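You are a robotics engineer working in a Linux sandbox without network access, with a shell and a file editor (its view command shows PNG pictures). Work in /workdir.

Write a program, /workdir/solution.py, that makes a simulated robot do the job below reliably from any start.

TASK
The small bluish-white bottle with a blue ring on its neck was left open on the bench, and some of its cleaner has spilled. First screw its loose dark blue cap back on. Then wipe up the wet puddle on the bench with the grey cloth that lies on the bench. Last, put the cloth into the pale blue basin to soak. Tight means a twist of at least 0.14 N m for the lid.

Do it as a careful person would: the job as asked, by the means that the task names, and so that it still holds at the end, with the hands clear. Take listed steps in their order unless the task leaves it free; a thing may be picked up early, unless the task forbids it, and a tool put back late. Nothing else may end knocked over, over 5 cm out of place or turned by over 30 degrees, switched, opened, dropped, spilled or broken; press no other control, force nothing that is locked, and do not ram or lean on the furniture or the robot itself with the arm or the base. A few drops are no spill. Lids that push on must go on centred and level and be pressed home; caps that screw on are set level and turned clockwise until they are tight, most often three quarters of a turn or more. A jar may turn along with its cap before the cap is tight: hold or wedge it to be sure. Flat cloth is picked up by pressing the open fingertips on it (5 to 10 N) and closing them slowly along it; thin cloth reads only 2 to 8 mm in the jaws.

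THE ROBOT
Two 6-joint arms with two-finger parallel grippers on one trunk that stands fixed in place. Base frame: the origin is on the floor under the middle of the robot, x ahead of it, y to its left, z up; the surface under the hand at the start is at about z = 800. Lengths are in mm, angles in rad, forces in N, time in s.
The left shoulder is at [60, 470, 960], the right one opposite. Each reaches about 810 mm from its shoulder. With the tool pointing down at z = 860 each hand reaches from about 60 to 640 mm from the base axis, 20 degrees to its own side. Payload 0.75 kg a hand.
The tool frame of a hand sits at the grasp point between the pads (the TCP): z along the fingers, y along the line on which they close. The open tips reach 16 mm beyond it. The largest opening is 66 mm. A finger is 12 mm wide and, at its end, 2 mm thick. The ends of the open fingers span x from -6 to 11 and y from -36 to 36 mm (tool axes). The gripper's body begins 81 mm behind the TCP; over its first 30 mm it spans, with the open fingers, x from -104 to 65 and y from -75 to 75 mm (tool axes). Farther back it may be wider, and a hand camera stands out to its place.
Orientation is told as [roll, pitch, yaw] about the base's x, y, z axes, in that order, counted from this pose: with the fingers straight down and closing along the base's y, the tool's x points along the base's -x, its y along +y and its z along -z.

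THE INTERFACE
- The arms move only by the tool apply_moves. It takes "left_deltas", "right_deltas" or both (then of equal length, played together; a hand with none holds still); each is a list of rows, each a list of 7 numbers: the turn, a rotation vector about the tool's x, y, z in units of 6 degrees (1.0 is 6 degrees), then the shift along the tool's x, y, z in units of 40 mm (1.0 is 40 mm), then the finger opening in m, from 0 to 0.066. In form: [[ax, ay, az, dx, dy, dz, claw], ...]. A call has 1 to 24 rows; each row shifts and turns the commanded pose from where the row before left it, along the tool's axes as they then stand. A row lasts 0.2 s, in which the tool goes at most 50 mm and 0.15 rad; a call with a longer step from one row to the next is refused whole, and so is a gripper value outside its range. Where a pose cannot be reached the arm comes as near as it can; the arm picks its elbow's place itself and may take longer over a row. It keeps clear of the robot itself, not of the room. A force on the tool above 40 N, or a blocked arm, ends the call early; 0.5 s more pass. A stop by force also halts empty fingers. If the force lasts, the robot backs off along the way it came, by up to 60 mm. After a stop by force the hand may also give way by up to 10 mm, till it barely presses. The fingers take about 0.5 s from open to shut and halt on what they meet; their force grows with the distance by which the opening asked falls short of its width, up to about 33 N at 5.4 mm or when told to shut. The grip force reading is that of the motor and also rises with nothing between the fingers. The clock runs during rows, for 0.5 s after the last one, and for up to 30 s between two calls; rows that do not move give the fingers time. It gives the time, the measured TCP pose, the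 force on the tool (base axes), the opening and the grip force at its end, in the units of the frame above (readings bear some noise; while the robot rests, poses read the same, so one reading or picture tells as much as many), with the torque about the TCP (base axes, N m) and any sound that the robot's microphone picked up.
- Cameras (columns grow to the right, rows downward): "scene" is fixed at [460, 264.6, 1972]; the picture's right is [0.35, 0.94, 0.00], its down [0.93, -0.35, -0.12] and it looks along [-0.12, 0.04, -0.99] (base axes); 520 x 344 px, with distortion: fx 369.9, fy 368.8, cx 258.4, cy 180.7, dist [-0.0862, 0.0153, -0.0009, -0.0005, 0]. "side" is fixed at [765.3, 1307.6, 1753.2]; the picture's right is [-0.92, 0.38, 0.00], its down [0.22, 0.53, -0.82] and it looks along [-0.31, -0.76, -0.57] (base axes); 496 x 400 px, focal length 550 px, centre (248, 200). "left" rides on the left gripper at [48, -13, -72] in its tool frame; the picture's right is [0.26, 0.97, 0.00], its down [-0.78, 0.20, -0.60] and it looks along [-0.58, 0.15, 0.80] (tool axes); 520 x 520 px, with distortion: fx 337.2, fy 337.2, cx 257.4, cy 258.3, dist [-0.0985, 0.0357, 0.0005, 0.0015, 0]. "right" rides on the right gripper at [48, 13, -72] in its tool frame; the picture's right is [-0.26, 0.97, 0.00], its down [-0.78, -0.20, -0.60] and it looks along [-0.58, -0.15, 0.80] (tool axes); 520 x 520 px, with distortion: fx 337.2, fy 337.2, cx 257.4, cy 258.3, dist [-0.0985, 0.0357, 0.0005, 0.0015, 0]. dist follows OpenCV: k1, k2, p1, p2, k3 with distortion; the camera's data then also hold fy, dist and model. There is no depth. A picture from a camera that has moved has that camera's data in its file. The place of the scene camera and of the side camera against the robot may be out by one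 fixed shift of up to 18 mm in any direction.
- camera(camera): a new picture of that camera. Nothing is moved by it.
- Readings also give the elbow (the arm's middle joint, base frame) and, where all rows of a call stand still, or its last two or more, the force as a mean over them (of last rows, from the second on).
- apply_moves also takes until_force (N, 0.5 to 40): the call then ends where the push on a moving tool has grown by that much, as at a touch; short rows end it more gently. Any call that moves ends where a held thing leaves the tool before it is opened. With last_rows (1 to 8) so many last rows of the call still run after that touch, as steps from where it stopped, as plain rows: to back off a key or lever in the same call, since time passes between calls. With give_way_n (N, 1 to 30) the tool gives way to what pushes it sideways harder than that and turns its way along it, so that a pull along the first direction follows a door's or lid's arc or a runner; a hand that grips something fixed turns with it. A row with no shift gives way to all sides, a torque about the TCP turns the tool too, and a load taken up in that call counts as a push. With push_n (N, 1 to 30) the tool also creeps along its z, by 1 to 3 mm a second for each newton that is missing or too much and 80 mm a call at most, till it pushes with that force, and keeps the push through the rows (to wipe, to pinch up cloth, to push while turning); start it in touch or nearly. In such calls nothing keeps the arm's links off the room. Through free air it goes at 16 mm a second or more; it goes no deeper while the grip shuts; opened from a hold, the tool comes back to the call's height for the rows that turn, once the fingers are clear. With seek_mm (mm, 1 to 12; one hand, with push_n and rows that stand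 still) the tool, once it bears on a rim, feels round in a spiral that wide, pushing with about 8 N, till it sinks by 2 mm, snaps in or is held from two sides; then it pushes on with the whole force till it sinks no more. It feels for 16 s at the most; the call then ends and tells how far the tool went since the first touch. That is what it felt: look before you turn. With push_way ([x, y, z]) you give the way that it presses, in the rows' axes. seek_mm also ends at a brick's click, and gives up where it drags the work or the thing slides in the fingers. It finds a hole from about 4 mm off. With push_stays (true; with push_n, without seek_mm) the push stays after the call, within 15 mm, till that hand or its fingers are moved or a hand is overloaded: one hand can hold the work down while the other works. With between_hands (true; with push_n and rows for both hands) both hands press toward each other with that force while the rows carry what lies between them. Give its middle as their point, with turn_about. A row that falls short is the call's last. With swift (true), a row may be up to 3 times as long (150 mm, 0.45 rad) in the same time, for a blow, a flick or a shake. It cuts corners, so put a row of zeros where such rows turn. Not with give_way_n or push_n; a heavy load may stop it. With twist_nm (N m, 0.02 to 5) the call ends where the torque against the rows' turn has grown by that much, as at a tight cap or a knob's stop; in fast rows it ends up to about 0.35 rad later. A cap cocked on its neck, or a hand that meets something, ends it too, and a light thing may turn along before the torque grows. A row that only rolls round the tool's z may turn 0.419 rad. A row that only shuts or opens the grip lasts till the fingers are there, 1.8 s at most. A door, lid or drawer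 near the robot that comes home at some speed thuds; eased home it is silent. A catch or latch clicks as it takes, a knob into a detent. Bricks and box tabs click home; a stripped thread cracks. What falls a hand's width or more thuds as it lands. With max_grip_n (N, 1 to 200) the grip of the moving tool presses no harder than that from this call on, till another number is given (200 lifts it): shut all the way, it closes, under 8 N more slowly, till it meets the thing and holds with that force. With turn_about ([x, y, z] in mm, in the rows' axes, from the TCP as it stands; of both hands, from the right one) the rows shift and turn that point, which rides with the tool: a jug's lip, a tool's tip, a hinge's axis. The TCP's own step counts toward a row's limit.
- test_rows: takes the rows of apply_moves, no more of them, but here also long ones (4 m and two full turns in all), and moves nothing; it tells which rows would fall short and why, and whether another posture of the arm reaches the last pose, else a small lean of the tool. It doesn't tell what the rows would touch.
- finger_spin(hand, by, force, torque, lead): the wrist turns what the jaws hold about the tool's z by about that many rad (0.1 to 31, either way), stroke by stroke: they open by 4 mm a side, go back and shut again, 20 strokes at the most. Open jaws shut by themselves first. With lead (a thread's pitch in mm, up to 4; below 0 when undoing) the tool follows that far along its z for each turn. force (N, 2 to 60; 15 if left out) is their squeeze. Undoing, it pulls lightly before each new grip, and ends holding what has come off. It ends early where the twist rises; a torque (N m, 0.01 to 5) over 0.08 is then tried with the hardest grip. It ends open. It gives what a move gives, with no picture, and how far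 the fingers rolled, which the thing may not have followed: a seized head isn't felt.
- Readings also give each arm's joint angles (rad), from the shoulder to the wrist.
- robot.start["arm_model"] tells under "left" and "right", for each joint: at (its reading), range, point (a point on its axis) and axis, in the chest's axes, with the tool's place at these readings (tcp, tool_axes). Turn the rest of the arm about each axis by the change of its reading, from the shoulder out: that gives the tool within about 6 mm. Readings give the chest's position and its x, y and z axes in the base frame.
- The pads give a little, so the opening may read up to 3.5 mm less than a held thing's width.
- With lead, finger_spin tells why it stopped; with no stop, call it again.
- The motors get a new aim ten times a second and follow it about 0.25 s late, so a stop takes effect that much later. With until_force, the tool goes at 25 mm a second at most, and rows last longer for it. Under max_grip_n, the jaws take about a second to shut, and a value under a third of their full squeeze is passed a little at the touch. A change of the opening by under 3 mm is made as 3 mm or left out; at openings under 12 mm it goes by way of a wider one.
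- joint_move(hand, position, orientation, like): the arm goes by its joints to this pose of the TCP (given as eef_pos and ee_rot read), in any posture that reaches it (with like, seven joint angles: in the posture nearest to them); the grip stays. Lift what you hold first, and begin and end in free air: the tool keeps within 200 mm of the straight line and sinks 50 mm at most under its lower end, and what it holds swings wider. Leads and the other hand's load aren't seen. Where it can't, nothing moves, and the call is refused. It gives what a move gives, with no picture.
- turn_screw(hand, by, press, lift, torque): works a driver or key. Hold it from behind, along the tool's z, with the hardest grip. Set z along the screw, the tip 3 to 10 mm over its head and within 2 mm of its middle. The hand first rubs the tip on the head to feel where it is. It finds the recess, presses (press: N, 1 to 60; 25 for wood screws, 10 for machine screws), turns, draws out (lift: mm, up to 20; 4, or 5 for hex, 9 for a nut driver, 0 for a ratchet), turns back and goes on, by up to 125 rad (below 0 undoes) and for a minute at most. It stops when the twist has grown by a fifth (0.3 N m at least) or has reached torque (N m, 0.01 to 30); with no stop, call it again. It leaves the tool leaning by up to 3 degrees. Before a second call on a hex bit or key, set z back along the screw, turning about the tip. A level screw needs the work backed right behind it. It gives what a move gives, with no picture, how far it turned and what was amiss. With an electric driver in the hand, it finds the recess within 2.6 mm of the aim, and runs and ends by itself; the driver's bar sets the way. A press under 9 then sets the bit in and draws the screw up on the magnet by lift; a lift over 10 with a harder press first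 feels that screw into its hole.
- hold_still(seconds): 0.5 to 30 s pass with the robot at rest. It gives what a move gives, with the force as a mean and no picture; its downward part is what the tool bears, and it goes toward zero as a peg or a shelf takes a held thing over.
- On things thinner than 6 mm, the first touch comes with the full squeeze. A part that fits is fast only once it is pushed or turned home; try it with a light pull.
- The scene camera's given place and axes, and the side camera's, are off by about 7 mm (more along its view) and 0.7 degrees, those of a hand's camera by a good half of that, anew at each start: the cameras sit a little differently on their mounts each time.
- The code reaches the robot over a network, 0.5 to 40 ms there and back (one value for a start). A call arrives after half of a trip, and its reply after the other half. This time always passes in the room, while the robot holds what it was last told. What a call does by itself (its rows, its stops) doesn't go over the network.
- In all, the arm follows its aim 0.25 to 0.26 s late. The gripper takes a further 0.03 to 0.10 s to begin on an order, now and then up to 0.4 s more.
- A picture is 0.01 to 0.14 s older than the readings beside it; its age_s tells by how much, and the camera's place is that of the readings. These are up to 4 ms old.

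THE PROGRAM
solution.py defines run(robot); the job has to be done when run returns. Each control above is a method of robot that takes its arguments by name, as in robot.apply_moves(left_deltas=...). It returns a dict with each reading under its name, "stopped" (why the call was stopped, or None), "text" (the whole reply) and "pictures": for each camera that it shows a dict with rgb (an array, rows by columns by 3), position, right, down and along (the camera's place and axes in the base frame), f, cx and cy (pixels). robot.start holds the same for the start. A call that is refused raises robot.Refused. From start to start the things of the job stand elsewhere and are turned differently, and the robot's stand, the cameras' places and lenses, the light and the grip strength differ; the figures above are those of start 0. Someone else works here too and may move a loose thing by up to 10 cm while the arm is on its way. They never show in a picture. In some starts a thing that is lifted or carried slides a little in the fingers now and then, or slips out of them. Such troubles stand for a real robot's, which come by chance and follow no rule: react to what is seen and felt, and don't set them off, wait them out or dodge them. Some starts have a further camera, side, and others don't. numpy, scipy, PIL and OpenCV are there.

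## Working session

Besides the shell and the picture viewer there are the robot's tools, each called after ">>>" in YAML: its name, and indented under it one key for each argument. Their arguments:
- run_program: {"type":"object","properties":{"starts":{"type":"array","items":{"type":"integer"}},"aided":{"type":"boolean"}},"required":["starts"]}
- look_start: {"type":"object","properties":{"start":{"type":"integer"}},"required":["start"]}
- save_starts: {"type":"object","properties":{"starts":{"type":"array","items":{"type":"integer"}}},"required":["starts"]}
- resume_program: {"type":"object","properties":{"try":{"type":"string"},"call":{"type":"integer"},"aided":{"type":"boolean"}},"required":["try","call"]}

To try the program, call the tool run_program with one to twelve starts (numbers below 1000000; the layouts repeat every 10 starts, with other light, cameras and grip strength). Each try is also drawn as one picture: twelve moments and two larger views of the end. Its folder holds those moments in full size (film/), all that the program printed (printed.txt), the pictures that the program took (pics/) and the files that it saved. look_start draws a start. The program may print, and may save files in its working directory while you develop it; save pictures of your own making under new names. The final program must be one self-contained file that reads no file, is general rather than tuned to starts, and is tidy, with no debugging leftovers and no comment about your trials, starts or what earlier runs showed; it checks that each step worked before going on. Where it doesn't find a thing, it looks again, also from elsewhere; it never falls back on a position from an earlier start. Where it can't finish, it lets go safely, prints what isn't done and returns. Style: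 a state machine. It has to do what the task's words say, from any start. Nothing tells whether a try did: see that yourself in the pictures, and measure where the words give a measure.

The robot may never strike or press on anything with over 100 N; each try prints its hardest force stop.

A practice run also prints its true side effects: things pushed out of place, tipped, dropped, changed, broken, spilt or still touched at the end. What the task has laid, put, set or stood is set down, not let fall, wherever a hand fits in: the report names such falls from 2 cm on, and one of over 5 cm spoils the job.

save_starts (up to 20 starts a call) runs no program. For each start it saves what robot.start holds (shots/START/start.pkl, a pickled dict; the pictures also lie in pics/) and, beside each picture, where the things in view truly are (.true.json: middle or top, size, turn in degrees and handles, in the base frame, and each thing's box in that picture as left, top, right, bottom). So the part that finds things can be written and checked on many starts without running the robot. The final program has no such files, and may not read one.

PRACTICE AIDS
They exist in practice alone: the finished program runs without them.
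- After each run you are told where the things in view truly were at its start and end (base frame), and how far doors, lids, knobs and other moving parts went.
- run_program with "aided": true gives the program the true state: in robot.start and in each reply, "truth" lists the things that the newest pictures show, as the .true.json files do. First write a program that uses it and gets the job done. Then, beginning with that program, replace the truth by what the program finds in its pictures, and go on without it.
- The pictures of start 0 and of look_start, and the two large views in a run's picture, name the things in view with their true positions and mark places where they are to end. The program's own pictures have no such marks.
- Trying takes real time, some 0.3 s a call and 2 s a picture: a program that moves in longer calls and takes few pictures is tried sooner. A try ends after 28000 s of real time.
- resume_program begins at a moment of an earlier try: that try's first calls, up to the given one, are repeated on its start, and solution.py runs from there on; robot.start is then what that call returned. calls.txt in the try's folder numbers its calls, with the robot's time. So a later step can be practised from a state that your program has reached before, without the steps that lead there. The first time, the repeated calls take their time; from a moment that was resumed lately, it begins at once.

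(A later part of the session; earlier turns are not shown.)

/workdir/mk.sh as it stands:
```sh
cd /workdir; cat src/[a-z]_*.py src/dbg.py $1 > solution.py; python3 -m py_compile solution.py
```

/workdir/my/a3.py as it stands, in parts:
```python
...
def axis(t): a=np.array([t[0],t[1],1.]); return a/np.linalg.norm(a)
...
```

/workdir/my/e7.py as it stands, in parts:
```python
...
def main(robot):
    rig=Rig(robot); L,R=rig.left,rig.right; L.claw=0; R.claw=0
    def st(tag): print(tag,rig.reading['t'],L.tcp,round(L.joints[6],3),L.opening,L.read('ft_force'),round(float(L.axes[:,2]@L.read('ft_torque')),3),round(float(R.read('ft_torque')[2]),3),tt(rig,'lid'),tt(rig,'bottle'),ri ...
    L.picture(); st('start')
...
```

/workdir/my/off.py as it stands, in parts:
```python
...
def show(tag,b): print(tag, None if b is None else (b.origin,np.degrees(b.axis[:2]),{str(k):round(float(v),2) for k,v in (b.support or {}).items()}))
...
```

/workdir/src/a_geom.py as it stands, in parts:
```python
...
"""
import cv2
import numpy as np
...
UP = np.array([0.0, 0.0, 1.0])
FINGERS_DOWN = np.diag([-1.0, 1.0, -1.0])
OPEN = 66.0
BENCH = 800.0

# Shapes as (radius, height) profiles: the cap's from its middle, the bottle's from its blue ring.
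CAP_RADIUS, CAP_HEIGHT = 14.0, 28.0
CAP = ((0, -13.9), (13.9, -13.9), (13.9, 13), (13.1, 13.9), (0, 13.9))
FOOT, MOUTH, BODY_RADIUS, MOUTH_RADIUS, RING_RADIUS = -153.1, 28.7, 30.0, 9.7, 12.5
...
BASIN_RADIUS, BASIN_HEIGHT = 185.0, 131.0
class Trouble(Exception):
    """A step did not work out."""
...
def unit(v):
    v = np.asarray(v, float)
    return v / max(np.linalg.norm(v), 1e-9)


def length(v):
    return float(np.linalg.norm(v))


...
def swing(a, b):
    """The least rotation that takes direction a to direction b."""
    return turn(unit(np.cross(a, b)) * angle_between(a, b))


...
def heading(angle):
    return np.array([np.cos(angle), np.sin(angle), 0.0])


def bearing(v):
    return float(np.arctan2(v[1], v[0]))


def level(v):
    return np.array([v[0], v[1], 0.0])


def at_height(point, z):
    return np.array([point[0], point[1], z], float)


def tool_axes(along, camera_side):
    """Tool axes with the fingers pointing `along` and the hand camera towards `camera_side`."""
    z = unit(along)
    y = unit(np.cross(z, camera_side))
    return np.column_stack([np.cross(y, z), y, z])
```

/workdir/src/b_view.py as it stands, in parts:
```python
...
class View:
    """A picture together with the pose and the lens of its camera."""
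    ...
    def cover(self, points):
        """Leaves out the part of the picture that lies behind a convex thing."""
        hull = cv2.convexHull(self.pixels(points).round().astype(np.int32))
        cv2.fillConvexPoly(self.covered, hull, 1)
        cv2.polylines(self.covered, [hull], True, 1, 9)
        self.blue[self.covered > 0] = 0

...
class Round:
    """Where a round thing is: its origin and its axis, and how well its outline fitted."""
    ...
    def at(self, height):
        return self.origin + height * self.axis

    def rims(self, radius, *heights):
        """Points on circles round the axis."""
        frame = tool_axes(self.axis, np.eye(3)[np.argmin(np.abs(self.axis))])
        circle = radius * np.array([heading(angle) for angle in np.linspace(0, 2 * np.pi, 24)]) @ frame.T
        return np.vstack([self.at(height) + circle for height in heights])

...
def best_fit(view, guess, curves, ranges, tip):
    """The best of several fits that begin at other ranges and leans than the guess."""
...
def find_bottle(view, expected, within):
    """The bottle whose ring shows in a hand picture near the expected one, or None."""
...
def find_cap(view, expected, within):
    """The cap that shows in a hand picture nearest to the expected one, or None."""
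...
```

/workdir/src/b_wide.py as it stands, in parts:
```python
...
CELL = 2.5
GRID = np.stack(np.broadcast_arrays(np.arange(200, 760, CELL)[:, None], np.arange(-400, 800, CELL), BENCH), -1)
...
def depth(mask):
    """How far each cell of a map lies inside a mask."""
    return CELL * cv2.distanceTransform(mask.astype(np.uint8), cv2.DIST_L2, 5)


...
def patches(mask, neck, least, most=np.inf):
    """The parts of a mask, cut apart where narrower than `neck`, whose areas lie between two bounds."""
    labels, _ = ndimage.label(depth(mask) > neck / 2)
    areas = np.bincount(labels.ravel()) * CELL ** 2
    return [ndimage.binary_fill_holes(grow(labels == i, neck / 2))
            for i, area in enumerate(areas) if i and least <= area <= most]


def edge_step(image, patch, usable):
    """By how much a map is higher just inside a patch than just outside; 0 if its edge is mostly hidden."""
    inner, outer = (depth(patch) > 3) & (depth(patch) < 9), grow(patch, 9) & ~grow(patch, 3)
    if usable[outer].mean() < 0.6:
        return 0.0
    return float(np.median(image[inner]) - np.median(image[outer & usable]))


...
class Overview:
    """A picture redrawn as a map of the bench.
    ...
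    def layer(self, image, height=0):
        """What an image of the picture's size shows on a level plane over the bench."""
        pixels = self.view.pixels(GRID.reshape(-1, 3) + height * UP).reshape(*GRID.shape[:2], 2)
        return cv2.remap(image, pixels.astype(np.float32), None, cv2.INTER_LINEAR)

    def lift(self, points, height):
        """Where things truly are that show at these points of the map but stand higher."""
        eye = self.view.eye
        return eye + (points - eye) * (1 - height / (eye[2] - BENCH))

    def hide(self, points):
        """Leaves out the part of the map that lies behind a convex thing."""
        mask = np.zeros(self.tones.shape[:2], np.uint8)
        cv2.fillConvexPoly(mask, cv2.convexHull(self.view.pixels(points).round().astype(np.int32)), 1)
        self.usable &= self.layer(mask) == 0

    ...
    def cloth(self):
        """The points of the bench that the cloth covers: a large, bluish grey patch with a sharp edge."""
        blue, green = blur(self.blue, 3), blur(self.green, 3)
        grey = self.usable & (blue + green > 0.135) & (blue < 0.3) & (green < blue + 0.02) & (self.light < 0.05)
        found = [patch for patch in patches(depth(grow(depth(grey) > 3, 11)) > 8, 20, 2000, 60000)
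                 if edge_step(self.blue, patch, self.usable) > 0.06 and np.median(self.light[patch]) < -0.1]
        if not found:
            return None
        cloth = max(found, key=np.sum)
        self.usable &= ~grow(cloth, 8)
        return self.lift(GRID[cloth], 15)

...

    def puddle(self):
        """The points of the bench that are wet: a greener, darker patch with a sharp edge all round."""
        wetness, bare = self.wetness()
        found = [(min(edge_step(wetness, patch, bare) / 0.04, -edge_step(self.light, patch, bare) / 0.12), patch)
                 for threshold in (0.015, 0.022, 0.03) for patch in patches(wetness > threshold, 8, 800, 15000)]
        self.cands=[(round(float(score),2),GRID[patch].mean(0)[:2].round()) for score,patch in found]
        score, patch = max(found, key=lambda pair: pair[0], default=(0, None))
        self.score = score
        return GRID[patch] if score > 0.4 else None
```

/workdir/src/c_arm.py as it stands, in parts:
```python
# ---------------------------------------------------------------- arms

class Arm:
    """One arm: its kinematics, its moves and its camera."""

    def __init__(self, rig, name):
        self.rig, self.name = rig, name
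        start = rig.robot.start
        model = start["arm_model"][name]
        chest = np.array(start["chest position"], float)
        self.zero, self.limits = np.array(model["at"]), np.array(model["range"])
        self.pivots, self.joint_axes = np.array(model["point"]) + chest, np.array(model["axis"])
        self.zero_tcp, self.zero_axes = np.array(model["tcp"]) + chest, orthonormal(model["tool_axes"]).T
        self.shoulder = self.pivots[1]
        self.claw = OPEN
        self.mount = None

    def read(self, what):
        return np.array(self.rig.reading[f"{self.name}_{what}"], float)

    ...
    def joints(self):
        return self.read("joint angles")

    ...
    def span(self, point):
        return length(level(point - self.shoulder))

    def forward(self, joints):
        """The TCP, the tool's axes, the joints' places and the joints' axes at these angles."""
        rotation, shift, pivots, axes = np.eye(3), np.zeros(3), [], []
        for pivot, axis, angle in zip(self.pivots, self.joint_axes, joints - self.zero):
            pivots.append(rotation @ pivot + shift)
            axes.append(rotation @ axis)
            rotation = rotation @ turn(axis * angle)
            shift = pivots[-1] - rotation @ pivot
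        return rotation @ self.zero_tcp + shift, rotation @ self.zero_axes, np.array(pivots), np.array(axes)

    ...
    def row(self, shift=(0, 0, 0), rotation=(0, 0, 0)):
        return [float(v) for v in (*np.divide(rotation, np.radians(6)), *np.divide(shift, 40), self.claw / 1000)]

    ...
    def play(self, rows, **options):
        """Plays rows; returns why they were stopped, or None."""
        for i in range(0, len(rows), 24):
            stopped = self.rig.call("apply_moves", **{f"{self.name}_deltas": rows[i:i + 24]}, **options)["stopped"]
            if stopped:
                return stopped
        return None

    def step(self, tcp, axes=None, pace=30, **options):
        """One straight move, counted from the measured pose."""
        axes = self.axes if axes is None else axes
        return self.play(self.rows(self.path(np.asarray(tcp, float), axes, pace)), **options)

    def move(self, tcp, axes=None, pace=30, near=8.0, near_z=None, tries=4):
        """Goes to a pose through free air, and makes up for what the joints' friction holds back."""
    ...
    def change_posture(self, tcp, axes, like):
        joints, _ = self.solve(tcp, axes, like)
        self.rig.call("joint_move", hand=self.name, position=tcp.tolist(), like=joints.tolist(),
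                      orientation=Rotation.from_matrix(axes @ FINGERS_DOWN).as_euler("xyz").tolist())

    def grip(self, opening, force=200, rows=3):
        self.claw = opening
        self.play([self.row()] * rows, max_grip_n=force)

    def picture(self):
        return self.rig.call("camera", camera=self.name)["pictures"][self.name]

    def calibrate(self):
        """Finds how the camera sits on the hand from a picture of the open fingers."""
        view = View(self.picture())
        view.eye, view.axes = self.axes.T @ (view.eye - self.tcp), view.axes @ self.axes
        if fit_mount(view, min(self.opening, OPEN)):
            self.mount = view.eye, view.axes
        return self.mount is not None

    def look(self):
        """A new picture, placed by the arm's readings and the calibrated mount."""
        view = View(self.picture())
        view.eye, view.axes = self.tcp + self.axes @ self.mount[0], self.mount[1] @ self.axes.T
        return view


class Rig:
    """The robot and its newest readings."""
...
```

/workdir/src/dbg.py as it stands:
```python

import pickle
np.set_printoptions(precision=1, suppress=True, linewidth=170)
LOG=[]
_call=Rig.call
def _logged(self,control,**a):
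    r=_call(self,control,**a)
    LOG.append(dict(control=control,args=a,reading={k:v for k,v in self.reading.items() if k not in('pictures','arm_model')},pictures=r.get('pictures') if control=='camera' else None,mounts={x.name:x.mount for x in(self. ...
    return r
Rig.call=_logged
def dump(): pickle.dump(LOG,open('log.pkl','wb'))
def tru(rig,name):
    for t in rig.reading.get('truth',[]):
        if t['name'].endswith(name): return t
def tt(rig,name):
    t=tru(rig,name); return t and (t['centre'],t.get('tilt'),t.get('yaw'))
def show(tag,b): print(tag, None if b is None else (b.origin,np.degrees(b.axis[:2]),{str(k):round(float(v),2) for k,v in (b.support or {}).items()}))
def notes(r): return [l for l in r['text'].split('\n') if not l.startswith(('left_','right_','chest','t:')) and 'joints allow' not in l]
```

```bash
cd /workdir && python3 - <<'EOF'
p='src/c_arm.py'; s=open(p).read()
s=s.replace('''# ---------------------------------------------------------------- arms

class Arm:''','''# ---------------------------------------------------------------- arms

def clearance(balls, drums, other_balls=()):
    """The least gap between balls (x, y, z, radius) and upright drums (x, y, radius, bottom, top) or other balls."""
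    gaps = [np.full(balls.shape[:-1], 1000.0)]
    for x, y, radius, bottom, top in drums:
        beside = np.hypot(balls[..., 0] - x, balls[..., 1] - y) - radius
        over = np.maximum(bottom - balls[..., 2], balls[..., 2] - top)
        gaps.append(np.hypot(np.maximum(beside, 0), np.maximum(over, 0))
                    + np.minimum(np.maximum(beside, over), 0) - balls[..., 3])
    gaps += [np.linalg.norm(balls[..., :3] - other[:3], axis=-1) - other[3] - balls[..., 3] for other in other_balls]
    return np.min(gaps, axis=(0, -1))


class Arm:''')
s=s.replace('''        self.claw = OPEN
        self.mount = None
''','''        self.side = 1 if name == "left" else -1
        self.claw = OPEN
        self.mount = None
        self.holds = None
        self.up = UP
''')
s=s.replace('''    def forward(self, joints):''','''    def reaches(self, tcp, axes, reach=REACH):
        return length(tcp - HAND_LENGTH * axes[:, 2] - self.shoulder) <= reach

    def leaning(self, tcp, least=0.0):
        """The axes nearest to fingers-down with which a point is in easy reach."""
        for lean in np.arange(least, 1.3, 0.05):
            axes = leaning_axes(bearing(self.outward(tcp)), lean)
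            if self.reaches(tcp, axes, REACH - 15):
                break
        return axes

    def balls(self, tcp, axes, opening):
        """Balls (x, y, z, radius) that enclose the hand and the forearm at a pose."""
        balls = [(3, side * (opening / 2 + radius - 3), z, radius)
                 for side in (-1, 1) for z, radius in ((8, 8), (-15, 13), (-45, 17), (-70, 20))]
        balls += [(0, y, -96, 22) for y in (-56, -28, 0, 28, 56)]
        balls += [(48, -13 * self.side, -72, 18), (-45, 0, -120, 22), (-85, 0, -118, 30), (0, 0, -145, 38)]
        balls = np.array(balls, float)
        balls[:, :3] = tcp + balls[:, :3] @ axes.T
        wrist = tcp - HAND_LENGTH * axes[:, 2]
        chord = wrist - self.shoulder
        rise = np.sqrt(max(LINK_LENGTH ** 2 - chord @ chord / 4, 0))
        elbow = wrist - chord / 2 + rise * tool_axes(chord, UP)[:, 0]
        return np.vstack([balls, np.column_stack([np.linspace(wrist, elbow, 7), np.full(7, 36)])])

    def forward(self, joints):''')
open(p,'w').write(s)
p='src/a_geom.py'; s=open(p).read()
s=s.replace("BENCH = 800.0\n","BENCH = 800.0\nHAND_LENGTH, LINK_LENGTH = 200.0, 303.0  # wrist to TCP; upper arm and forearm\nREACH = 592.0  # shoulder to wrist, with the elbow still a little bent\n")
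s=s.rstrip('\n')+'''


def leaning_axes(yaw, lean):
    """Tool axes that lean from straight down towards `yaw`, with the fingers closing on a level line."""
    return tool_axes(heading(yaw) * np.sin(lean) - UP * np.cos(lean), -heading(yaw) * np.cos(lean) - UP * np.sin(lean))


'''
open(p,'w').write(s)
p='src/b_wide.py'; s=open(p).read()
s=s.replace('''        """The points of the bench that the cloth covers: a large, bluish grey patch with a sharp edge."""''','''        """The points of the bench well within the cloth: a large, bluish grey patch with a sharp edge."""''')
s=s.replace("return self.lift(GRID[cloth], 15)","return self.lift(GRID[depth(cloth) >= min(20, 0.7 * depth(cloth).max())], 15)")
a=s.index('    def puddle(self):')
s=s[:a]+'''    def puddle(self, least=800, within=True):
        """The wet points of the bench (a greener, darker patch with a sharp edge all round), and how clear they are."""
        wetness, bare = self.wetness()
        found = [(min(edge_step(wetness, patch, bare) / 0.04, -edge_step(self.light, patch, bare) / 0.12), patch)
                 for threshold in (0.015, 0.022, 0.03) for patch in patches(within & (wetness > threshold), 8, least, 15000)]
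        self.cands=[(round(float(score),2),GRID[patch].mean(0)[:2].round()) for score,patch in found]
        score, patch = max(found, key=lambda pair: pair[0], default=(0, None))
        return (GRID[patch], score) if score > 0.4 else (None, 0)

    def cloth_in(self, basin):
        """The area of grey that lies in the basin."""
        light, _, blue = self.layer(self.tones, 25).transpose(2, 0, 1)
        inside = np.linalg.norm(GRID - basin, axis=2) < BASIN_RADIUS - 40
        return (depth(inside & (blue < 0.28) & (light < -0.05) & (light > -0.8)) > 5).sum() * CELL ** 2


'''
open(p,'w').write(s)
EOF
cat > src/d_job.py <<'EOF'
# ---------------------------------------------------------------- the job

TRAVEL = BENCH + 245  # the height of the TCP at which the fingers clear the bottle
NECK_SPAN = 505.0  # from the left shoulder: so far the left hand can stand upright over the neck
TWIST = 0.28  # N m beyond the wrist's own friction: twice what counts as tight


class Job:
    """The state machine. Each state is a method that returns the next state, or raises Trouble."""

    def __init__(self, robot):
        self.rig = Rig(robot)
        self.left, self.right = self.rig.left, self.rig.right
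        self.capped = self.wiped = self.soaked = False
        self.bottle = self.cap = self.cloth = self.puddle = self.basin = None
        self.home = None  # where the right hand took hold of the bottle
        self.cap_in_hand = None
        self.witness = None  # the viewpoint that showed the puddle, and the puddle's points as it showed them
        self.scene_places, self.scene_errors = {}, []
        self.viewpoints = [camera for camera in ("scene", "side") if camera in robot.start["pictures"]]
        self.viewpoints += [(self.right, 0.95), (self.left, -0.7), (self.left, -0.1), (self.right, 0.5)]

    def run(self):
        state, troubles = self.prepare, Counter()
        while state:
            try:
                state = state()
            except Trouble as trouble:
                print(f"{state.__name__}: {trouble}")
                troubles[state] += 1
                state = self.recover if troubles[state] <= 4 and sum(troubles.values()) <= 12 else None
        self.let_go()
        left_over = [step for step, done in (("screwing the cap on", self.capped), ("wiping up the puddle", self.wiped),
                                             ("putting the cloth in the basin", self.soaked)) if not done]
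        print("Not done: " + ", ".join(left_over) + "." if left_over else "The job is done.")

    # ------------------------------------------------------------ looking and keeping clear

    def overview(self, viewpoint):
        """The bench as a fixed camera shows it, or a hand's camera from high up in a given direction."""
        if isinstance(viewpoint, str):
            return Overview(View(self.rig.call("camera", camera=viewpoint)["pictures"][viewpoint]))
        hand, yaw = viewpoint
        if hand.holds:
            return None
        hand.move(at_height(hand.shoulder + 340 * heading(yaw), BENCH + 380), leaning_axes(yaw, 0.25), pace=40, near=25)
        view = hand.look()
        self.park(hand)
        return Overview(view)

    def correction(self, viewpoint):
        """What to add to a viewpoint's places: the scene camera's error is learnt from the hands' close looks."""
        return np.median(self.scene_errors, 0) if viewpoint == "scene" and self.scene_errors else np.zeros(3)

    def learn(self, name, place):
        error = level(place - self.scene_places.pop(name, np.inf))
        if length(error) < 45:
            self.scene_errors.append(error)

    def sight(self, overview):
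        """The places of the solid things in an overview, which is left with the bare bench."""
        basin = overview.basin()
        if basin is not None:
            overview.hide(np.vstack([Round(basin, UP).rims(200, BASIN_HEIGHT), Round(basin, UP).rims(135, 0)]))
        bottle = self.bottle if self.right.holds else overview.bottle(self.capped)
        if bottle is not None:
            overview.hide(Round(bottle, UP).rims(BODY_RADIUS + 5, 0, 135))
            overview.hide(Round(bottle, UP).rims(CAP_RADIUS + 4, 135, 190))
        places = dict(basin=basin, cap=overview.cap(), cloth=overview.cloth(), bottle=None if self.right.holds else bottle)
        return {name: place for name, place in places.items() if place is not None}

    def find(self, *wanted):
        """Looks from one viewpoint after another till the wanted things are found; notes all that it sees."""
        seen, clearest = set(), 0
        for viewpoint in self.viewpoints:
            overview = self.overview(viewpoint)
            if overview is None:
                continue
            places = self.sight(overview)
            if viewpoint == "scene":
                self.scene_places = dict(places)
            for name in set(places) - seen:
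                setattr(self, name, places[name] + self.correction(viewpoint))
            seen |= set(places)
            puddle, clearness = overview.puddle() if "puddle" in wanted else (None, 0)
            if clearness > clearest and clearest < 0.6:
                self.puddle, self.witness, clearest = puddle + self.correction(viewpoint), (viewpoint, puddle), clearness
            if set(wanted) <= seen | ({"puddle"} if clearest >= 0.6 else set()):
                return
        missing = set(wanted) - seen - ({"puddle"} if clearest else set())
        if missing:
            raise Trouble("cannot find the " + ", the ".join(sorted(missing)))

    def drums(self):
        """The bottle and the basin as stacks of upright drums."""
        bottle = [(30, 0, 130), (22, 130, 142), (15, 142, 190)]
        basin = [(145, 0, 55), (168, 55, 95), (BASIN_RADIUS, 95, BASIN_HEIGHT)]
        return [(*place[:2], radius, BENCH + bottom, BENCH + top)
                for place, stack in ((self.bottle, bottle), (self.basin, basin)) for radius, bottom, top in stack]

    def room(self, hand, tcp, axes, opening=OPEN):
        """How near a hand comes to anything on its way down to a pose."""
        other = self.right if hand is self.left else self.left
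        balls = np.vstack([hand.balls(tcp - back * axes[:, 2], axes, opening) for back in (0, 30, 60, 100)])
        return clearance(balls, self.drums(), other.balls(other.tcp, other.axes, other.opening))

    def park(self, hand):
        """Backs out along the fingers, rises, and swings to a place beside the work."""
        if hand.tcp[2] < TRAVEL - 50:
            hand.move(hand.tcp - 90 * hand.axes[:, 2], pace=20, near=12, near_z=25)
        if hand.tcp[2] < TRAVEL - 10:
            hand.move(at_height(hand.tcp, TRAVEL), near=25)
        if hand.tcp[2] < TRAVEL + 50:
            inward = -hand.outward(hand.tcp) * min(80, max(hand.span(hand.tcp) - 400, 0))
            hand.move(at_height(hand.tcp + inward, TRAVEL + 65), near=25)
        place = at_height(hand.shoulder + [190, 0, 0], BENCH + 350)
        if length(hand.tcp - place) > 30:
            hand.change_posture(place, FINGERS_DOWN, [0, -0.3, 0, 1.5, 0, 1.9, 0])

    # ------------------------------------------------------------ states: getting ready

    def prepare(self):
        for hand in (self.left, self.right):
            self.park(hand)
            for yaw in (0, 0.5, 0.9, 0.25):
                if yaw:
                    direction = -hand.side * yaw
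                    hand.move(at_height(hand.shoulder + 320 * heading(direction), BENCH + 310), leaning_axes(direction, 0.1))
                if hand.calibrate():
                    break
            else:
                raise Trouble(f"the {hand.name} camera does not show the fingers")
            self.park(hand)
        return self.survey

    def survey(self):
        if not self.capped:
            self.find("cap", "basin", *([] if self.right.holds else ["bottle", "puddle"]))
            return self.pick_cap if self.right.holds else self.hold_bottle
        self.find("bottle", "basin", "cloth", *(["puddle"] if not self.wiped and self.witness is None else []))
        return self.pick_cloth

    def recover(self):
        """Empties and parks the hands, all but a sound hold on the bottle, and begins again with a look."""
        if self.left.mount is None or self.right.mount is None:
            return self.prepare
        self.let_go(keep_bottle=not self.capped)
        return self.survey

    def let_go(self, keep_bottle=False):
        for hand in (self.left, self.right):
            try:
                if hand.holds == "bottle":
                    if keep_bottle:
                        continue
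                    self.set_bottle_back()
                elif hand.holds:
                    self.lay_down(hand)
                hand.grip(OPEN)
                self.park(hand)
            except Trouble as trouble:
                print(f"clearing the {hand.name} hand: {trouble}")

    def lay_down(self, hand):
        """Sets the cap or the cloth down on a free spot."""
        if hand.opening > 1.5:
            spots = [spot for spot in GRID[40:160:8, ::8].reshape(-1, 3) if hand.span(spot) < 560]
            spots.sort(key=lambda spot: length(level(spot - hand.tcp)))
            height = CAP_HEIGHT - 5 if hand.holds == "cap" else 50
            for spot in spots:
                axes = swing(UP, hand.up) @ leaning_axes(bearing(hand.outward(spot)), 0)
                if self.room(hand, spot + height * UP, axes) > 25:
                    hand.move(at_height(hand.tcp, max(hand.tcp[2], TRAVEL)), near=25)
                    hand.move(at_height(spot, TRAVEL), axes, near=25)
                    hand.move(spot + (height + 20) * UP, axes, pace=20, near_z=12)
                    hand.play([hand.row()] * 10, push_n=3)
                    break
        hand.grip(OPEN)
        hand.holds = None

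    # ------------------------------------------------------------ states: the bottle

    def hold_bottle(self):
        """The right hand takes the bottle round its body, from the side."""
        hand = self.right
        bottle = Round(self.bottle - FOOT * UP, hand.up)
        outward = hand.outward(bottle.origin)

        def pose(back):
            ahead = tool_axes(bottle.axis, outward)[:, 0]
            axes = tool_axes(ahead * np.cos(0.17) - bottle.axis * np.sin(0.17), -bottle.axis)
            return bottle.at(-65) - back * axes[:, 2], axes

        tcp, axes = pose(150)
        hand.change_posture(at_height(tcp, TRAVEL), axes, [bearing(outward), -0.3, 0, 2.6, 0, -1, 0])
        backs = [160, 110, 60]
        for _ in range(8):
            back = min(backs[0], hand.span(bottle.origin) - 290)
            hand.move(*pose(back), near=3, near_z=12)
            found = find_bottle(hand.look(), bottle, 130)
            if found is None:
                raise Trouble("the bottle is not where it was seen")
            moved = length(level(found.origin - bottle.origin)) > (45 if backs[0] > 110 else 15)
            bottle = found
            if moved:
                hand.move(hand.tcp - max(0, 160 - back) * hand.axes[:, 2], near=15)
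                outward, backs = hand.outward(bottle.origin), [160, 110, 60]
            elif not (backs := backs[1:]):
                break
        else:
            raise Trouble("the bottle does not stay put")
        hand.move(*pose(30), near=1.5, near_z=12)
        hand.move(*pose(0), near=1.5, near_z=12, pace=12)
        hand.grip(0, force=15, rows=6)
        if not 48 < hand.opening < 63:
            raise Trouble("the right hand missed the bottle")
        hand.holds, hand.up = "bottle", bottle.axis
        self.bottle = self.home = at_height(bottle.at(-65), BENCH)
        self.learn("bottle", self.bottle)
        return self.pick_cap

    def slide_bottle(self, place):
        hand, start = self.right, self.right.tcp
        goal = start + level(place - self.bottle)
        for _ in range(4):
            if length(level(goal - hand.tcp)) < 4 or hand.step(at_height(goal, hand.tcp[2]), pace=8):
                break
        self.bottle = self.bottle + level(hand.tcp - start)

    def spot_for_bottle(self, suits):
        """The nearest spot that suits, and to which the bottle can slide without meeting anything."""
        spots = GRID[24:120:2, 80:280:2].reshape(-1, 3)
        avoid = [(self.basin, BASIN_RADIUS + 50), (self.puddle.mean(0), 80)]
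        avoid += [] if self.left.holds or self.capped else [(self.cap, 60)]
        for spot in spots[np.argsort(np.linalg.norm(spots - self.bottle, axis=1))]:
            way = np.linspace(self.bottle, spot, 12)
            if 420 < self.right.span(spot) < 720 and suits(spot) and all(
                    np.linalg.norm((way - place)[:, :2], axis=1).min() > min(gap, length(level(place - self.bottle)) - 1)
                    for place, gap in avoid):
                return spot
        raise Trouble("there is no free spot for the bottle")

    def set_bottle_back(self):
        """Lets go of the bottle where it was taken, or just beside that if the cloth will need the room."""
        away = level(self.home - self.puddle.mean(0))
        place = self.home + unit(away) * np.clip(165 - length(away), 0, 25)
        place[0] = max(place[0], min(self.home[0], 265))
        self.slide_bottle(place)
        self.right.grip(OPEN, rows=4)
        self.right.holds = None

    def release_bottle(self):
        self.set_bottle_back()
        self.park(self.right)
        place = self.bottle
        self.find("bottle")
        self.learn("bottle", place)
        if length(self.bottle - place) < 30:
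            self.bottle = place
        return self.survey

    # ------------------------------------------------------------ states: the cap

    def cap_grip(self, cap):
        """The axes with which the hand has most room over the cap, and that room."""
        natural = bearing(self.left.outward(cap.origin)) + np.pi
        options = [(tool_axes(-cap.axis, heading(natural + roll)), roll) for roll in np.arange(-2.7, 2.8, 0.15)]
        rooms = [self.room(self.left, cap.at(9), axes, 50) for axes, _ in options]
        best = np.argmax(np.minimum(rooms, 35) - 2 * np.abs([roll - 0.5 for _, roll in options]))
        return options[best][0], rooms[best]

    def pick_cap(self):
        hand = self.left
        cap, heights = Round(self.cap, hand.up), [TRAVEL - self.cap[2], 110, 45]
        if hand.span(cap.origin) > 570:
            raise Trouble("the cap is out of reach")
        hand.claw = OPEN
        for _ in range(10):
            if heights[0] > 45:
                axes, room = self.cap_grip(cap)
            if heights[0] == 110 and room < 10:
                distance = length(level(self.bottle - cap.origin))
                self.slide_bottle(self.spot_for_bottle(lambda spot: length(level(spot - cap.origin)) > max(distance + 20, 115)))
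                axes, room = self.cap_grip(cap)
            axes = tool_axes(-cap.axis, axes[:, 0])
            if hand.tcp[2] > TRAVEL - 30 and heights[0] <= 110:
                hand.move(at_height(cap.origin, hand.tcp[2]), axes, near_z=20)
            hand.move(cap.at(heights[0]), axes, near=3 if heights[0] <= 110 else 15, near_z=10)
            found = find_cap(hand.look(), cap, 130)
            if found is None:
                raise Trouble("the cap is not where it was seen")
            moved = heights[0] <= 110 and length(level(found.origin - cap.origin)) > 25
            cap = found if heights[0] <= 110 else Round(at_height(found.origin, cap.origin[2]), cap.axis)
            self.cap = cap.origin
            if moved:
                hand.move(at_height(hand.tcp, TRAVEL), near=15)
                heights = [110, 45]
            elif not (heights := heights[1:]):
                break
        else:
            raise Trouble("the cap does not stay put")
        hand.up, hand.claw = cap.axis, 50
        self.learn("cap", cap.origin)
        axes = tool_axes(-cap.axis, axes[:, 0])
        hand.move(cap.at(25), axes, near=1.2, near_z=6, pace=10)
        hand.move(cap.at(9), axes, near=1.2, near_z=2, pace=10)
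        hand.grip(0, force=20, rows=6)
        if not 22 < hand.opening < 31:
            raise Trouble("the left hand missed the cap")
        hand.holds = "cap"
        self.see_held_cap(hand.look())
        hand.move(at_height(hand.tcp, TRAVEL), pace=20, near=15)
        return self.seat_cap

    def see_held_cap(self, view):
        """Measures where the cap sits in the fingers, and leaves it out of the view."""
        hand = self.left
        cap = find_cap(view, Round(hand.tcp + 7 * hand.axes[:, 2], -hand.axes[:, 2]), 20) if hand.opening > 20 else None
        if cap is None:
            raise Trouble("the cap has slipped")
        view.cover(cap.rims(CAP_RADIUS, -CAP_HEIGHT / 2, CAP_HEIGHT / 2))
        self.cap_in_hand = Round((cap.origin - hand.tcp) @ hand.axes, cap.axis @ hand.axes)

    def seat_cap(self):
        """Lines the cap up with the neck by sight, and lowers it on."""
        hand = self.left
        if hand.span(self.bottle) > NECK_SPAN + 5:
            self.slide_bottle(self.spot_for_bottle(lambda spot: hand.span(spot) < NECK_SPAN))
        bottle = Round(self.bottle - FOOT * UP, hand.up)
        side = heading(bearing(hand.outward(bottle.origin)) + np.pi + 2.3)

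        def rim():
            return hand.tcp + hand.axes @ (self.cap_in_hand.origin + CAP_HEIGHT / 2 * UP)

        for i, (gap, aside) in enumerate([(50, 15), (30, 8), (15, 0)] + [(5, 0)] * 5):
            axes = tool_axes(-bottle.axis, side)
            tcp = bottle.at(MOUTH + gap + CAP_HEIGHT / 2) - axes @ self.cap_in_hand.origin - aside * side
            hand.move(tcp, axes, near=4 if aside else 1.0, near_z=5 if aside else 3, pace=10 if i else 30)
            view = hand.look()
            self.see_held_cap(view)
            found = best_fit(view, bottle, bottle_curves, (1,), 0.03) if i else find_bottle(view, bottle, 50)
            if found is None or found.support["all"] < 0.5:
                raise Trouble("the neck does not show")
            bottle = found
            if gap == 5 and length(np.cross(rim() - bottle.origin, bottle.axis)) < 1.3:
                break

        def overlap():
            return (bottle.at(MOUTH) - rim()) @ bottle.axis

        hand.step(hand.tcp + bottle.axis * (overlap() - 21), pace=4, until_force=8)
        for options in ({}, {}, {"seek_mm": 4}):
            hand.play([hand.row()] * 8, push_n=6, **options)
            if overlap() > 15:
                return self.tighten
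        raise Trouble("the cap does not go onto the neck")

    def twist(self):
        return -float(self.left.read("ft_torque") @ self.left.axes[:, 2])

    def tighten(self):
        """Turns the cap clockwise, stroke by stroke, till it takes the full twist."""
        hand = self.left
        hand.grip(0)
        turned, friction, resists = 0.0, None, 0
        while turned < 5 * np.pi:
            roll = hand.joints[6]
            rows = int((roll - hand.limits[6, 0] - 0.1) / 0.1)
            if rows < 3:
                hand.grip(45)
                hand.play([hand.row(rotation=(0, 0, -0.4))] * 13)
                hand.grip(0, rows=5)
                continue
            if resists:
                hand.play([hand.row(rotation=(0, 0, 0.07))])
                resists -= 1
            elif hand.play([hand.row(rotation=(0, 0, 0.1))] * min(rows, 24 if friction else 8), push_n=4, twist_nm=0.16):
                resists = 12
            turned += max(roll - hand.joints[6], 0.01)
            friction = friction or np.clip(self.twist(), 0.04, 0.15)
            if self.twist() > friction + TWIST:
                break
            if self.twist() > friction + 0.1:
                resists = max(resists, 2)
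        else:
            raise Trouble("the cap does not get tight")
        self.turned = turned
        hand.grip(50)
        hand.holds, self.capped = None, True
        hand.move(hand.tcp - 45 * hand.axes[:, 2], pace=15, near_z=15)
        hand.claw = OPEN
        hand.look()
        self.park(hand)
        return self.release_bottle

    # ------------------------------------------------------------ states: the cloth

    def cloth_grip(self, hand):
        """A pose, near the cloth's middle, at which a hand can pinch it, and how far that is from the middle."""
        middle, options = self.cloth.mean(0), []
        for point in self.cloth[::7]:
            tcp = at_height(point, BENCH + 22)
            for swerve in (0, -0.35, 0.35, -0.7, 0.7):
                for lean in np.arange(0, 0.86, 0.07):
                    axes = leaning_axes(bearing(hand.outward(tcp)) + swerve, lean)
                    if hand.reaches(tcp, axes):
                        options.append((length(point - middle) + 70 * lean ** 2 + 15 * abs(swerve), tcp, axes))
                        break
        for _, tcp, axes in sorted(options, key=lambda option: option[0]):
            if self.room(hand, tcp, axes) > 20:
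                return tcp, axes, length(level(tcp - middle))
        return None, None, np.inf

    def pinch_cloth(self, hand, tcp, axes):
        """Presses the open fingertips on the cloth, closes them slowly and lifts it a little."""
        hover = tcp - 130 * axes[:, 2]
        hand.claw = OPEN
        hand.move(at_height(hover - 60 * hand.outward(hover), TRAVEL + 20), axes, pace=40, near=25)
        hand.move(at_height(hover, max(hover[2], TRAVEL - 60)), axes, near=25)
        hand.move(hover, axes, near_z=12)
        hand.look()
        hand.move(tcp - 30 * axes[:, 2], axes, pace=15, near=5, near_z=12)
        press = dict(push_n=7, push_way=(-UP @ hand.axes).tolist())
        hand.step(tcp + 12 * UP, axes, pace=8)
        hand.play([hand.row()] * 10, **press)
        rows = []
        for hand.claw in np.r_[np.linspace(60, 0, 11), 0, 0, 0]:
            rows.append(hand.row())
        hand.play(rows, max_grip_n=200, **press)
        hand.holds = "cloth"
        hand.move(hand.tcp - 70 * axes[:, 2], axes, pace=15, near=25)
        self.check_cloth(hand)

    def check_cloth(self, hand):
        if hand.opening < 2:
            raise Trouble("the cloth is not in the fingers")

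    def carry_cloth(self, hand, tcp, axes):
        """Carries the hanging cloth to a pose, with a bend round the bottle if that is in the way."""
        way = level(tcp - hand.tcp)
        share = level(self.bottle - hand.tcp) @ way / max(way @ way, 1)
        beside = level(hand.tcp + share * way - self.bottle)
        if 0 < share < 1 and length(beside) < 125:
            bend = at_height(self.bottle + 135 * unit(beside), tcp[2])
            hand.move(bend, hand.leaning(bend), near=25)
        hand.move(tcp, axes, near=15)
        self.check_cloth(hand)

    def pick_cloth(self):
        tcp, axes, off_middle = self.cloth_grip(self.left)
        if off_middle > 60:
            return self.fetch_cloth
        self.pinch_cloth(self.left, tcp, axes)
        return self.soak if self.wiped else self.wipe

    def fetch_cloth(self):
        raise Trouble("the cloth is out of reach")

    def wiping_way(self):
        """Axes and points for a stroke across the puddle, a round along its edge and a stroke back, clear of things."""
        hand, middle = self.left, at_height(self.puddle.mean(0), BENCH + 33)
        radius = np.clip(np.percentile(np.linalg.norm((self.puddle - middle)[:, :2], axis=1), 80), 20, 60)
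        spots = middle + np.mgrid[-100:101:5, -100:101:5, 0:1].reshape(3, -1).T
        first = bearing(hand.outward(middle))
        edge = np.array([middle + radius * heading(first + angle) for angle in np.linspace(np.pi, 4 * np.pi, 37)])
        across = np.linspace(middle + 1.4 * radius * heading(first), edge[0], 10)
        wanted = np.vstack([across, edge, np.linspace(edge[-1], middle - 1.4 * radius * heading(first), 10)])
        options = []
        for roll in np.arange(-2.4, 2.5, 0.15):
            axes = leaning_axes(first + roll, 0)
            balls = hand.balls(middle, axes, 15) + np.pad(spots - middle, ((0, 0), (0, 1)))[:, None]
            free = spots[(clearance(balls, self.drums()) > 12) & (np.linalg.norm((spots - self.bottle)[:, :2], axis=1) > 110)]
            if len(free):
                gaps = np.linalg.norm(wanted[:, None] - free, axis=2)
                options.append((gaps.min(1).mean() + abs(roll), axes, free[gaps.argmin(1)]))
        if not options:
            raise Trouble("there is no room to wipe")
        _, axes, way = min(options, key=lambda option: option[0])
        return swing(UP, hand.up) @ axes, way

    def wipe(self):
        hand = self.left
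        axes, way = self.wiping_way()
        self.carry_cloth(hand, at_height(way[0], TRAVEL - 30), axes)
        hand.move(way[0] + 30 * UP, axes, pace=20, near_z=12)
        hand.play([hand.row()] * 14, push_n=6)
        self.check_cloth(hand)
        way = way + level(hand.tcp - way[0]) * np.linspace(1, 0, len(way))[:, None] ** 8
        way = np.vstack([np.linspace(a, b, int(length(b - a) / 10) + 1, endpoint=False) for a, b in zip(way, way[1:])])
        stopped = hand.play(hand.rows([(point, hand.axes) for point in way]), push_n=6)
        hand.move(at_height(hand.tcp, TRAVEL), axes, pace=20, near=25)
        self.check_cloth(hand)
        if stopped:
            raise Trouble(f"the wiping was stopped: {stopped}")
        return self.inspect

    def over_basin(self):
        tcp = self.basin + 370 * UP
        if length(self.left.tcp - tcp) > 40:
            rise = at_height(self.left.tcp, tcp[2] - 30)
            self.left.move(rise, self.left.leaning(rise), near=25)
            self.carry_cloth(self.left, tcp, self.left.leaning(tcp))

    def inspect(self):
        """With the cloth out of the way, looks for what is left of the puddle."""
        self.over_basin()
        viewpoint, puddle = self.witness
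        overview = self.overview(viewpoint)
        self.sight(overview)
        self.left_over = overview.puddle(100, np.linalg.norm(GRID - puddle.mean(0), axis=2) < 70)
        self.wiped = True
        return self.soak

    def soak(self):
        """Lowers the cloth to the bottom of the basin, lets go, and sees that it lies there."""
        hand = self.left
        self.over_basin()
        axes = leaning_axes(bearing(hand.outward(self.basin)), 0)
        hand.move(self.basin + 220 * UP, hand.leaning(self.basin + 220 * UP), near=15)
        hand.move(self.basin + 62 * UP, axes, pace=15, near_z=10)
        self.check_cloth(hand)
        hand.grip(OPEN, rows=5)
        hand.holds = None
        self.park(hand)
        overview = self.overview("scene")
        self.area = overview.cloth_in(self.basin - self.correction("scene"))
        self.soaked = True
        return None


def run(robot):
    Job(robot).run()
EOF
sed -i 's/^import cv2$/from collections import Counter\n\nimport cv2/' src/a_geom.py
cat > my/full.py <<'EOF'
def _wrap():
    import functools
    def short(t,n):
        x=tru(t.rig,n)
        return None if not x else (x['centre'],x.get('tilt'),x.get('yaw'))
    for name in 'prepare survey recover hold_bottle pick_cap seat_cap tighten release_bottle pick_cloth fetch_cloth wipe inspect soak slide_bottle lay_down right_cap'.split():
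        if not hasattr(Job,name): continue
        def mk(f,name):
            @functools.wraps(f)
            def g(self,*a,**k):
                print(f'== {name} t={self.rig.reading["t"]} call={len(LOG)}',*[x for x in a if isinstance(x,np.ndarray)])
                try: return f(self,*a,**k)
                finally:
                    m=lambda x: None if x is None else (x if x.ndim==1 else x.mean(0))[:2]
                    if name in('survey','release_bottle'): print('  seen',*[(n,m(getattr(self,n))) for n in('bottle','cap','cloth','puddle','basin')],self.scene_errors)
                    if name=='tighten': print('  turned',getattr(self,'turned',None))
                    if name=='inspect': x=getattr(self,'left_over',(None,0)); print('  left',x[1],m(x[0]),x[0] is not None and len(x[0])*6.25)
                    if name=='soak': print('  area',getattr(self,'area',None))
                    if 'truth' in self.rig.reading and name not in('prepare','survey'): print('  true',short(self,'bottle'),short(self,'lid'),short(self,'cloth'))
            return g
        setattr(Job,name,mk(getattr(Job,name),name))
    G=globals()
    for name in('find_cap','find_bottle'):
        def mk(f,name):
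            def g(*a,**k):
                r=f(*a,**k); show(f'  [{len(LOG)}] {name}',r); return r
            return g
        G[name]=mk(G[name],name)
    tw=Job.twist; last=[0]
    def twist(self):
        r=tw(self)
        if last[0]!=len(LOG): print(f'  [{len(LOG)}] twist {r:.3f} j6 {self.left.joints[6]:.2f} z {self.left.tcp[2]}',(self.rig.reading['stopped'] or '')[:60])
        last[0]=len(LOG); return r
    Job.twist=twist
    sh=Job.see_held_cap
    def see(self,view):
        sh(self,view); print('     in hand',self.cap_in_hand.origin,np.degrees(self.cap_in_hand.axis[:2]),self.left.opening)
    Job.see_held_cap=see
    cc=Job.check_cloth
    def check(self,hand):
        print(f'  [{len(LOG)}] cloth',hand.tcp,hand.opening); return cc(self,hand)
    Job.check_cloth=check
    call=Rig.call
    def c(self,control,**a):
        r=call(self,control,**a)
        n=[x for x in notes(r) if x!='taken' and 'changed by as much' not in x]
        if n: print(f'  [{len(LOG)}] {control}:',[x[:200] for x in n])
        return r
    Rig.call=c
_wrap()
def run(robot):
    try: Job(robot).run()
    finally: dump()
EOF
sh mk.sh my/full.py
```

```text
(no output)
```

>>> run_program:
  starts: [0]
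  aided: true

```text
start 0: the program ran to its end; ended at 150 s after 100 calls; force stops 0; side effects: none; picture: runs/015_start0/film.png
truly, at the start (base frame, mm): tile wash bottle middle [286.0, 29.0, 891.0], turned -147.0 degrees; square grey cloth middle [519.0, -43.0, 818.0], its own corners [[547.0, 30.0, 803.0], [478.0, -51.0, 803.0], [532.0, -192.0, 803.0], [433.0, -22.0, 804.0]], 33% lying open; pale blue basin middle [469.0, 518.0, 866.0], turned -17.0 degrees; lid middle [310.0, 170.0, 814.0], turned -90.0 degrees
truly, at the end (base frame, mm): tile wash bottle middle [287.0, 29.0, 891.0], turned -148.0 degrees; square grey cloth middle [455.0, 512.0, 829.0], its own corners [[409.0, 505.0, 807.0], [442.0, 459.0, 824.0], [465.0, 467.0, 807.0], [380.0, 473.0, 832.0]], 22% lying open; pale blue basin middle [469.0, 518.0, 866.0], turned -17.0 degrees
truly, parts that move: spray bottle trigger turns from 0 (shut) to 20 (open) degrees: -0 at the start, -0 to -0 on the way, -0 at the end
.4  5.9] [-1.2  0.7] 26.4
  [48] find_cap (array([292.5,  36.4, 997.7]), array([-1.2, -5.7]), {'body': 0.81, 'all': 0.81})
     in hand [-1.4  0.1  4.7] [ 2.7 -0.2] 26.4
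  true ([288.0, 31.0, 892.0], 1, -147.0) ([288.0, 32.0, 976.0], 1, -1.0) ([519.0, -43.0, 818.0], None, None)
== tighten t=51.9 call=50
  [52] twist 0.040 j6 1.51 z 979.9 
  [53] twist 0.083 j6 -0.89 z 977.9 
  [54] apply_moves: ['stopped in row 17 (left hand): the torque grew by the amount asked; the commanded pose is now the measured one']
  [54] twist -0.259 j6 -2.44 z 976.6 stopped in row 17 (left hand): the torque grew by the amount
  [55] twist 0.462 j6 -2.46 z 976.7 
  turned 4.756
  true ([287.0, 30.0, 892.0], 0, -148.0) ([287.0, 30.0, 973.0], 0, 87.0) ([519.0, -43.0, 818.0], None, None)
== release_bottle t=73.3 call=61
== slide_bottle t=73.3 call=61 [295.3  23.6 800. ]
  true ([287.0, 30.0, 892.0], 0, -148.0) ([287.0, 30.0, 973.0], 0, 87.0) ([519.0, -43.0, 818.0], None, None)
  seen ('bottle', array([295.3,  23.6])) ('cap', array([312.5, 177. ])) ('cloth', array([525.3, -40. ])) ('puddle', array([414.6, 149. ])) ('basin', array([478.4, 520.6])) [array([17.8, -1.4,  0. ]), array([10.8,  9.6,  0. ]), array([15.3,  1.1,  0. ])]
  true ([287.0, 29.0, 891.0], 0, -148.0) None ([519.0, -43.0, 818.0], None, None)
== survey t=82.1 call=67
  seen ('bottle', array([295.3,  26.1])) ('cap', array([312.5, 177. ])) ('cloth', array([526.4, -43. ])) ('puddle', array([414.6, 149. ])) ('basin', array([479.4, 517.6])) [array([17.8, -1.4,  0. ]), array([10.8,  9.6,  0. ]), array([15.3,  1.1,  0. ])]
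== pick_cloth t=82.1 call=68
  [78] cloth [508.6 -18.8 880.2] 16.7
  true ([287.0, 29.0, 891.0], 0, -148.0) ([287.0, 29.0, 972.0], 0, 87.0) ([505.0, -27.0, 856.0], None, None)
== wipe t=101.2 call=78
  [79] cloth [ 447.6  117.9 1014.5] 16.4
  [82] cloth [452.4 121.4 834.7] 16.4
  [87] cloth [ 388.3  172.  1021. ] 16.4
  true ([287.0, 29.0, 891.0], 0, -148.0) ([287.0, 29.0, 972.0], 0, 87.0) ([372.0, 169.0, 989.0], None, None)
== inspect t=131.4 call=87
  [89] cloth [ 478.2  517.  1170.6] 15.2
solution.py:381: RuntimeWarning: overflow encountered in multiply
  return CELL * cv2.distanceTransform(mask.astype(np.uint8), cv2.DIST_L2, 5)
  left 0 None False
  true ([287.0, 29.0, 891.0], 0, -148.0) None ([469.0, 512.0, 1135.0], None, None)
== soak t=135.7 call=90
  [92] cloth [482.  516.7 869. ] 15.2
  area 11781.25
  true ([287.0, 29.0, 891.0], 0, -148.0) None ([455.0, 512.0, 829.0], None, None)
The job is done.
```

```bash
cd /workdir && head -40 runs/015_start0/printed.txt | cut -c1-220
```

```text
== prepare t=0.0 call=0
== survey t=3.9 call=4
  seen ('bottle', array([277.5,  25. ])) ('cap', array([301.7, 167.4])) ('cloth', array([511. , -44.5])) ('puddle', array([414.6, 149. ])) ('basin', array([464.3, 516.4])) []
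== hold_bottle t=3.9 call=5
  [8] find_bottle (array([299.5,  21.3, 960.2]), array([ 0.5, -0.1]), {'ring': 0.99, 'body': 0.95, 'all': 0.96})
  [11] find_bottle (array([297. ,  22.4, 960.1]), array([ 0.2, -0.6]), {'ring': 0.99, 'body': 0.93, 'all': 0.94})
  [13] find_bottle (array([295.6,  22.7, 959.5]), array([ 0.3, -0.8]), {'ring': 0.96, 'body': 0.93, 'all': 0.93})
  true ([287.0, 29.0, 892.0], 0, -147.0) ([310.0, 170.0, 814.0], 0, -90.0) ([519.0, -43.0, 818.0], None, None)
== pick_cap t=17.8 call=16
  [18] find_cap (array([317.8, 187.1, 806.9]), array([-1.6, -3. ]), {'body': 0.93, 'all': 0.93})
  [22] find_cap (array([312.1, 182. , 810.6]), array([-0.5, -3. ]), {'body': 0.97, 'all': 0.97})
  [24] find_cap (array([312.5, 177. , 812.7]), array([-0.5, -2.6]), {'body': 0.94, 'all': 0.94})
  [31] find_cap (array([313.6, 178.5, 813.2]), array([ 0.5, -3.2]), {'body': 0.87, 'all': 0.87})
     in hand [-2.2  0.4  5.6] [-1.   0.1] 26.4
  true ([288.0, 30.0, 892.0], 0, -147.0) ([310.0, 173.0, 1028.0], 2, -92.0) ([519.0, -43.0, 818.0], None, None)
== seat_cap t=35.1 call=32
  [35] find_cap (array([ 299.8,   31.3, 1048.8]), array([-0.5, -6. ]), {'body': 0.83, 'all': 0.83})
     in hand [-1.3 -0.   4.5] [ 2.9 -1.5] 26.4
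  [35] find_bottle (array([293.7,  42.5, 952.4]), array([-0.6, -2.8]), {'ring': 0.98, 'body': 0.78, 'mouth': 0.98, 'all': 0.85})
  [38] find_cap (array([ 295.8,   47.8, 1022.6]), array([-0.3, -0.7]), {'body': 0.8, 'all': 0.8})
     in hand [-2.7  0.4  6.1] [-1.9  0.5] 26.4
  [43] find_cap (array([ 291.5,   37.1, 1009.1]), array([-0.7, -1.5]), {'body': 0.79, 'all': 0.79})
     in hand [-2.5  0.4  5.9] [-1.2  0.7] 26.4
  [48] find_cap (array([292.5,  36.4, 997.7]), array([-1.2, -5.7]), {'body': 0.81, 'all': 0.81})
     in hand [-1.4  0.1  4.7] [ 2.7 -0.2] 26.4
  true ([288.0, 31.0, 892.0], 1, -147.0) ([288.0, 32.0, 976.0], 1, -1.0) ([519.0, -43.0, 818.0], None, None)
== tighten t=51.9 call=50
  [52] twist 0.040 j6 1.51 z 979.9 
  [53] twist 0.083 j6 -0.89 z 977.9 
  [54] apply_moves: ['stopped in row 17 (left hand): the torque grew by the amount asked; the commanded pose is now the measured one']
  [54] twist -0.259 j6 -2.44 z 976.6 stopped in row 17 (left hand): the torque grew by the amount
  [55] twist 0.462 j6 -2.46 z 976.7 
  turned 4.756
  true ([287.0, 30.0, 892.0], 0, -148.0) ([287.0, 30.0, 973.0], 0, 87.0) ([519.0, -43.0, 818.0], None, None)
== release_bottle t=73.3 call=61
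== slide_bottle t=73.3 call=61 [295.3  23.6 800. ]
  true ([287.0, 30.0, 892.0], 0, -148.0) ([287.0, 30.0, 973.0], 0, 87.0) ([519.0, -43.0, 818.0], None, None)
  seen ('bottle', array([295.3,  23.6])) ('cap', array([312.5, 177. ])) ('cloth', array([525.3, -40. ])) ('puddle', array([414.6, 149. ])) ('basin', array([478.4, 520.6])) [array([17.8, -1.4,  0. ]), array([10.8,  9.6,  
  true ([287.0, 29.0, 891.0], 0, -148.0) None ([519.0, -43.0, 818.0], None, None)
== survey t=82.1 call=67
```

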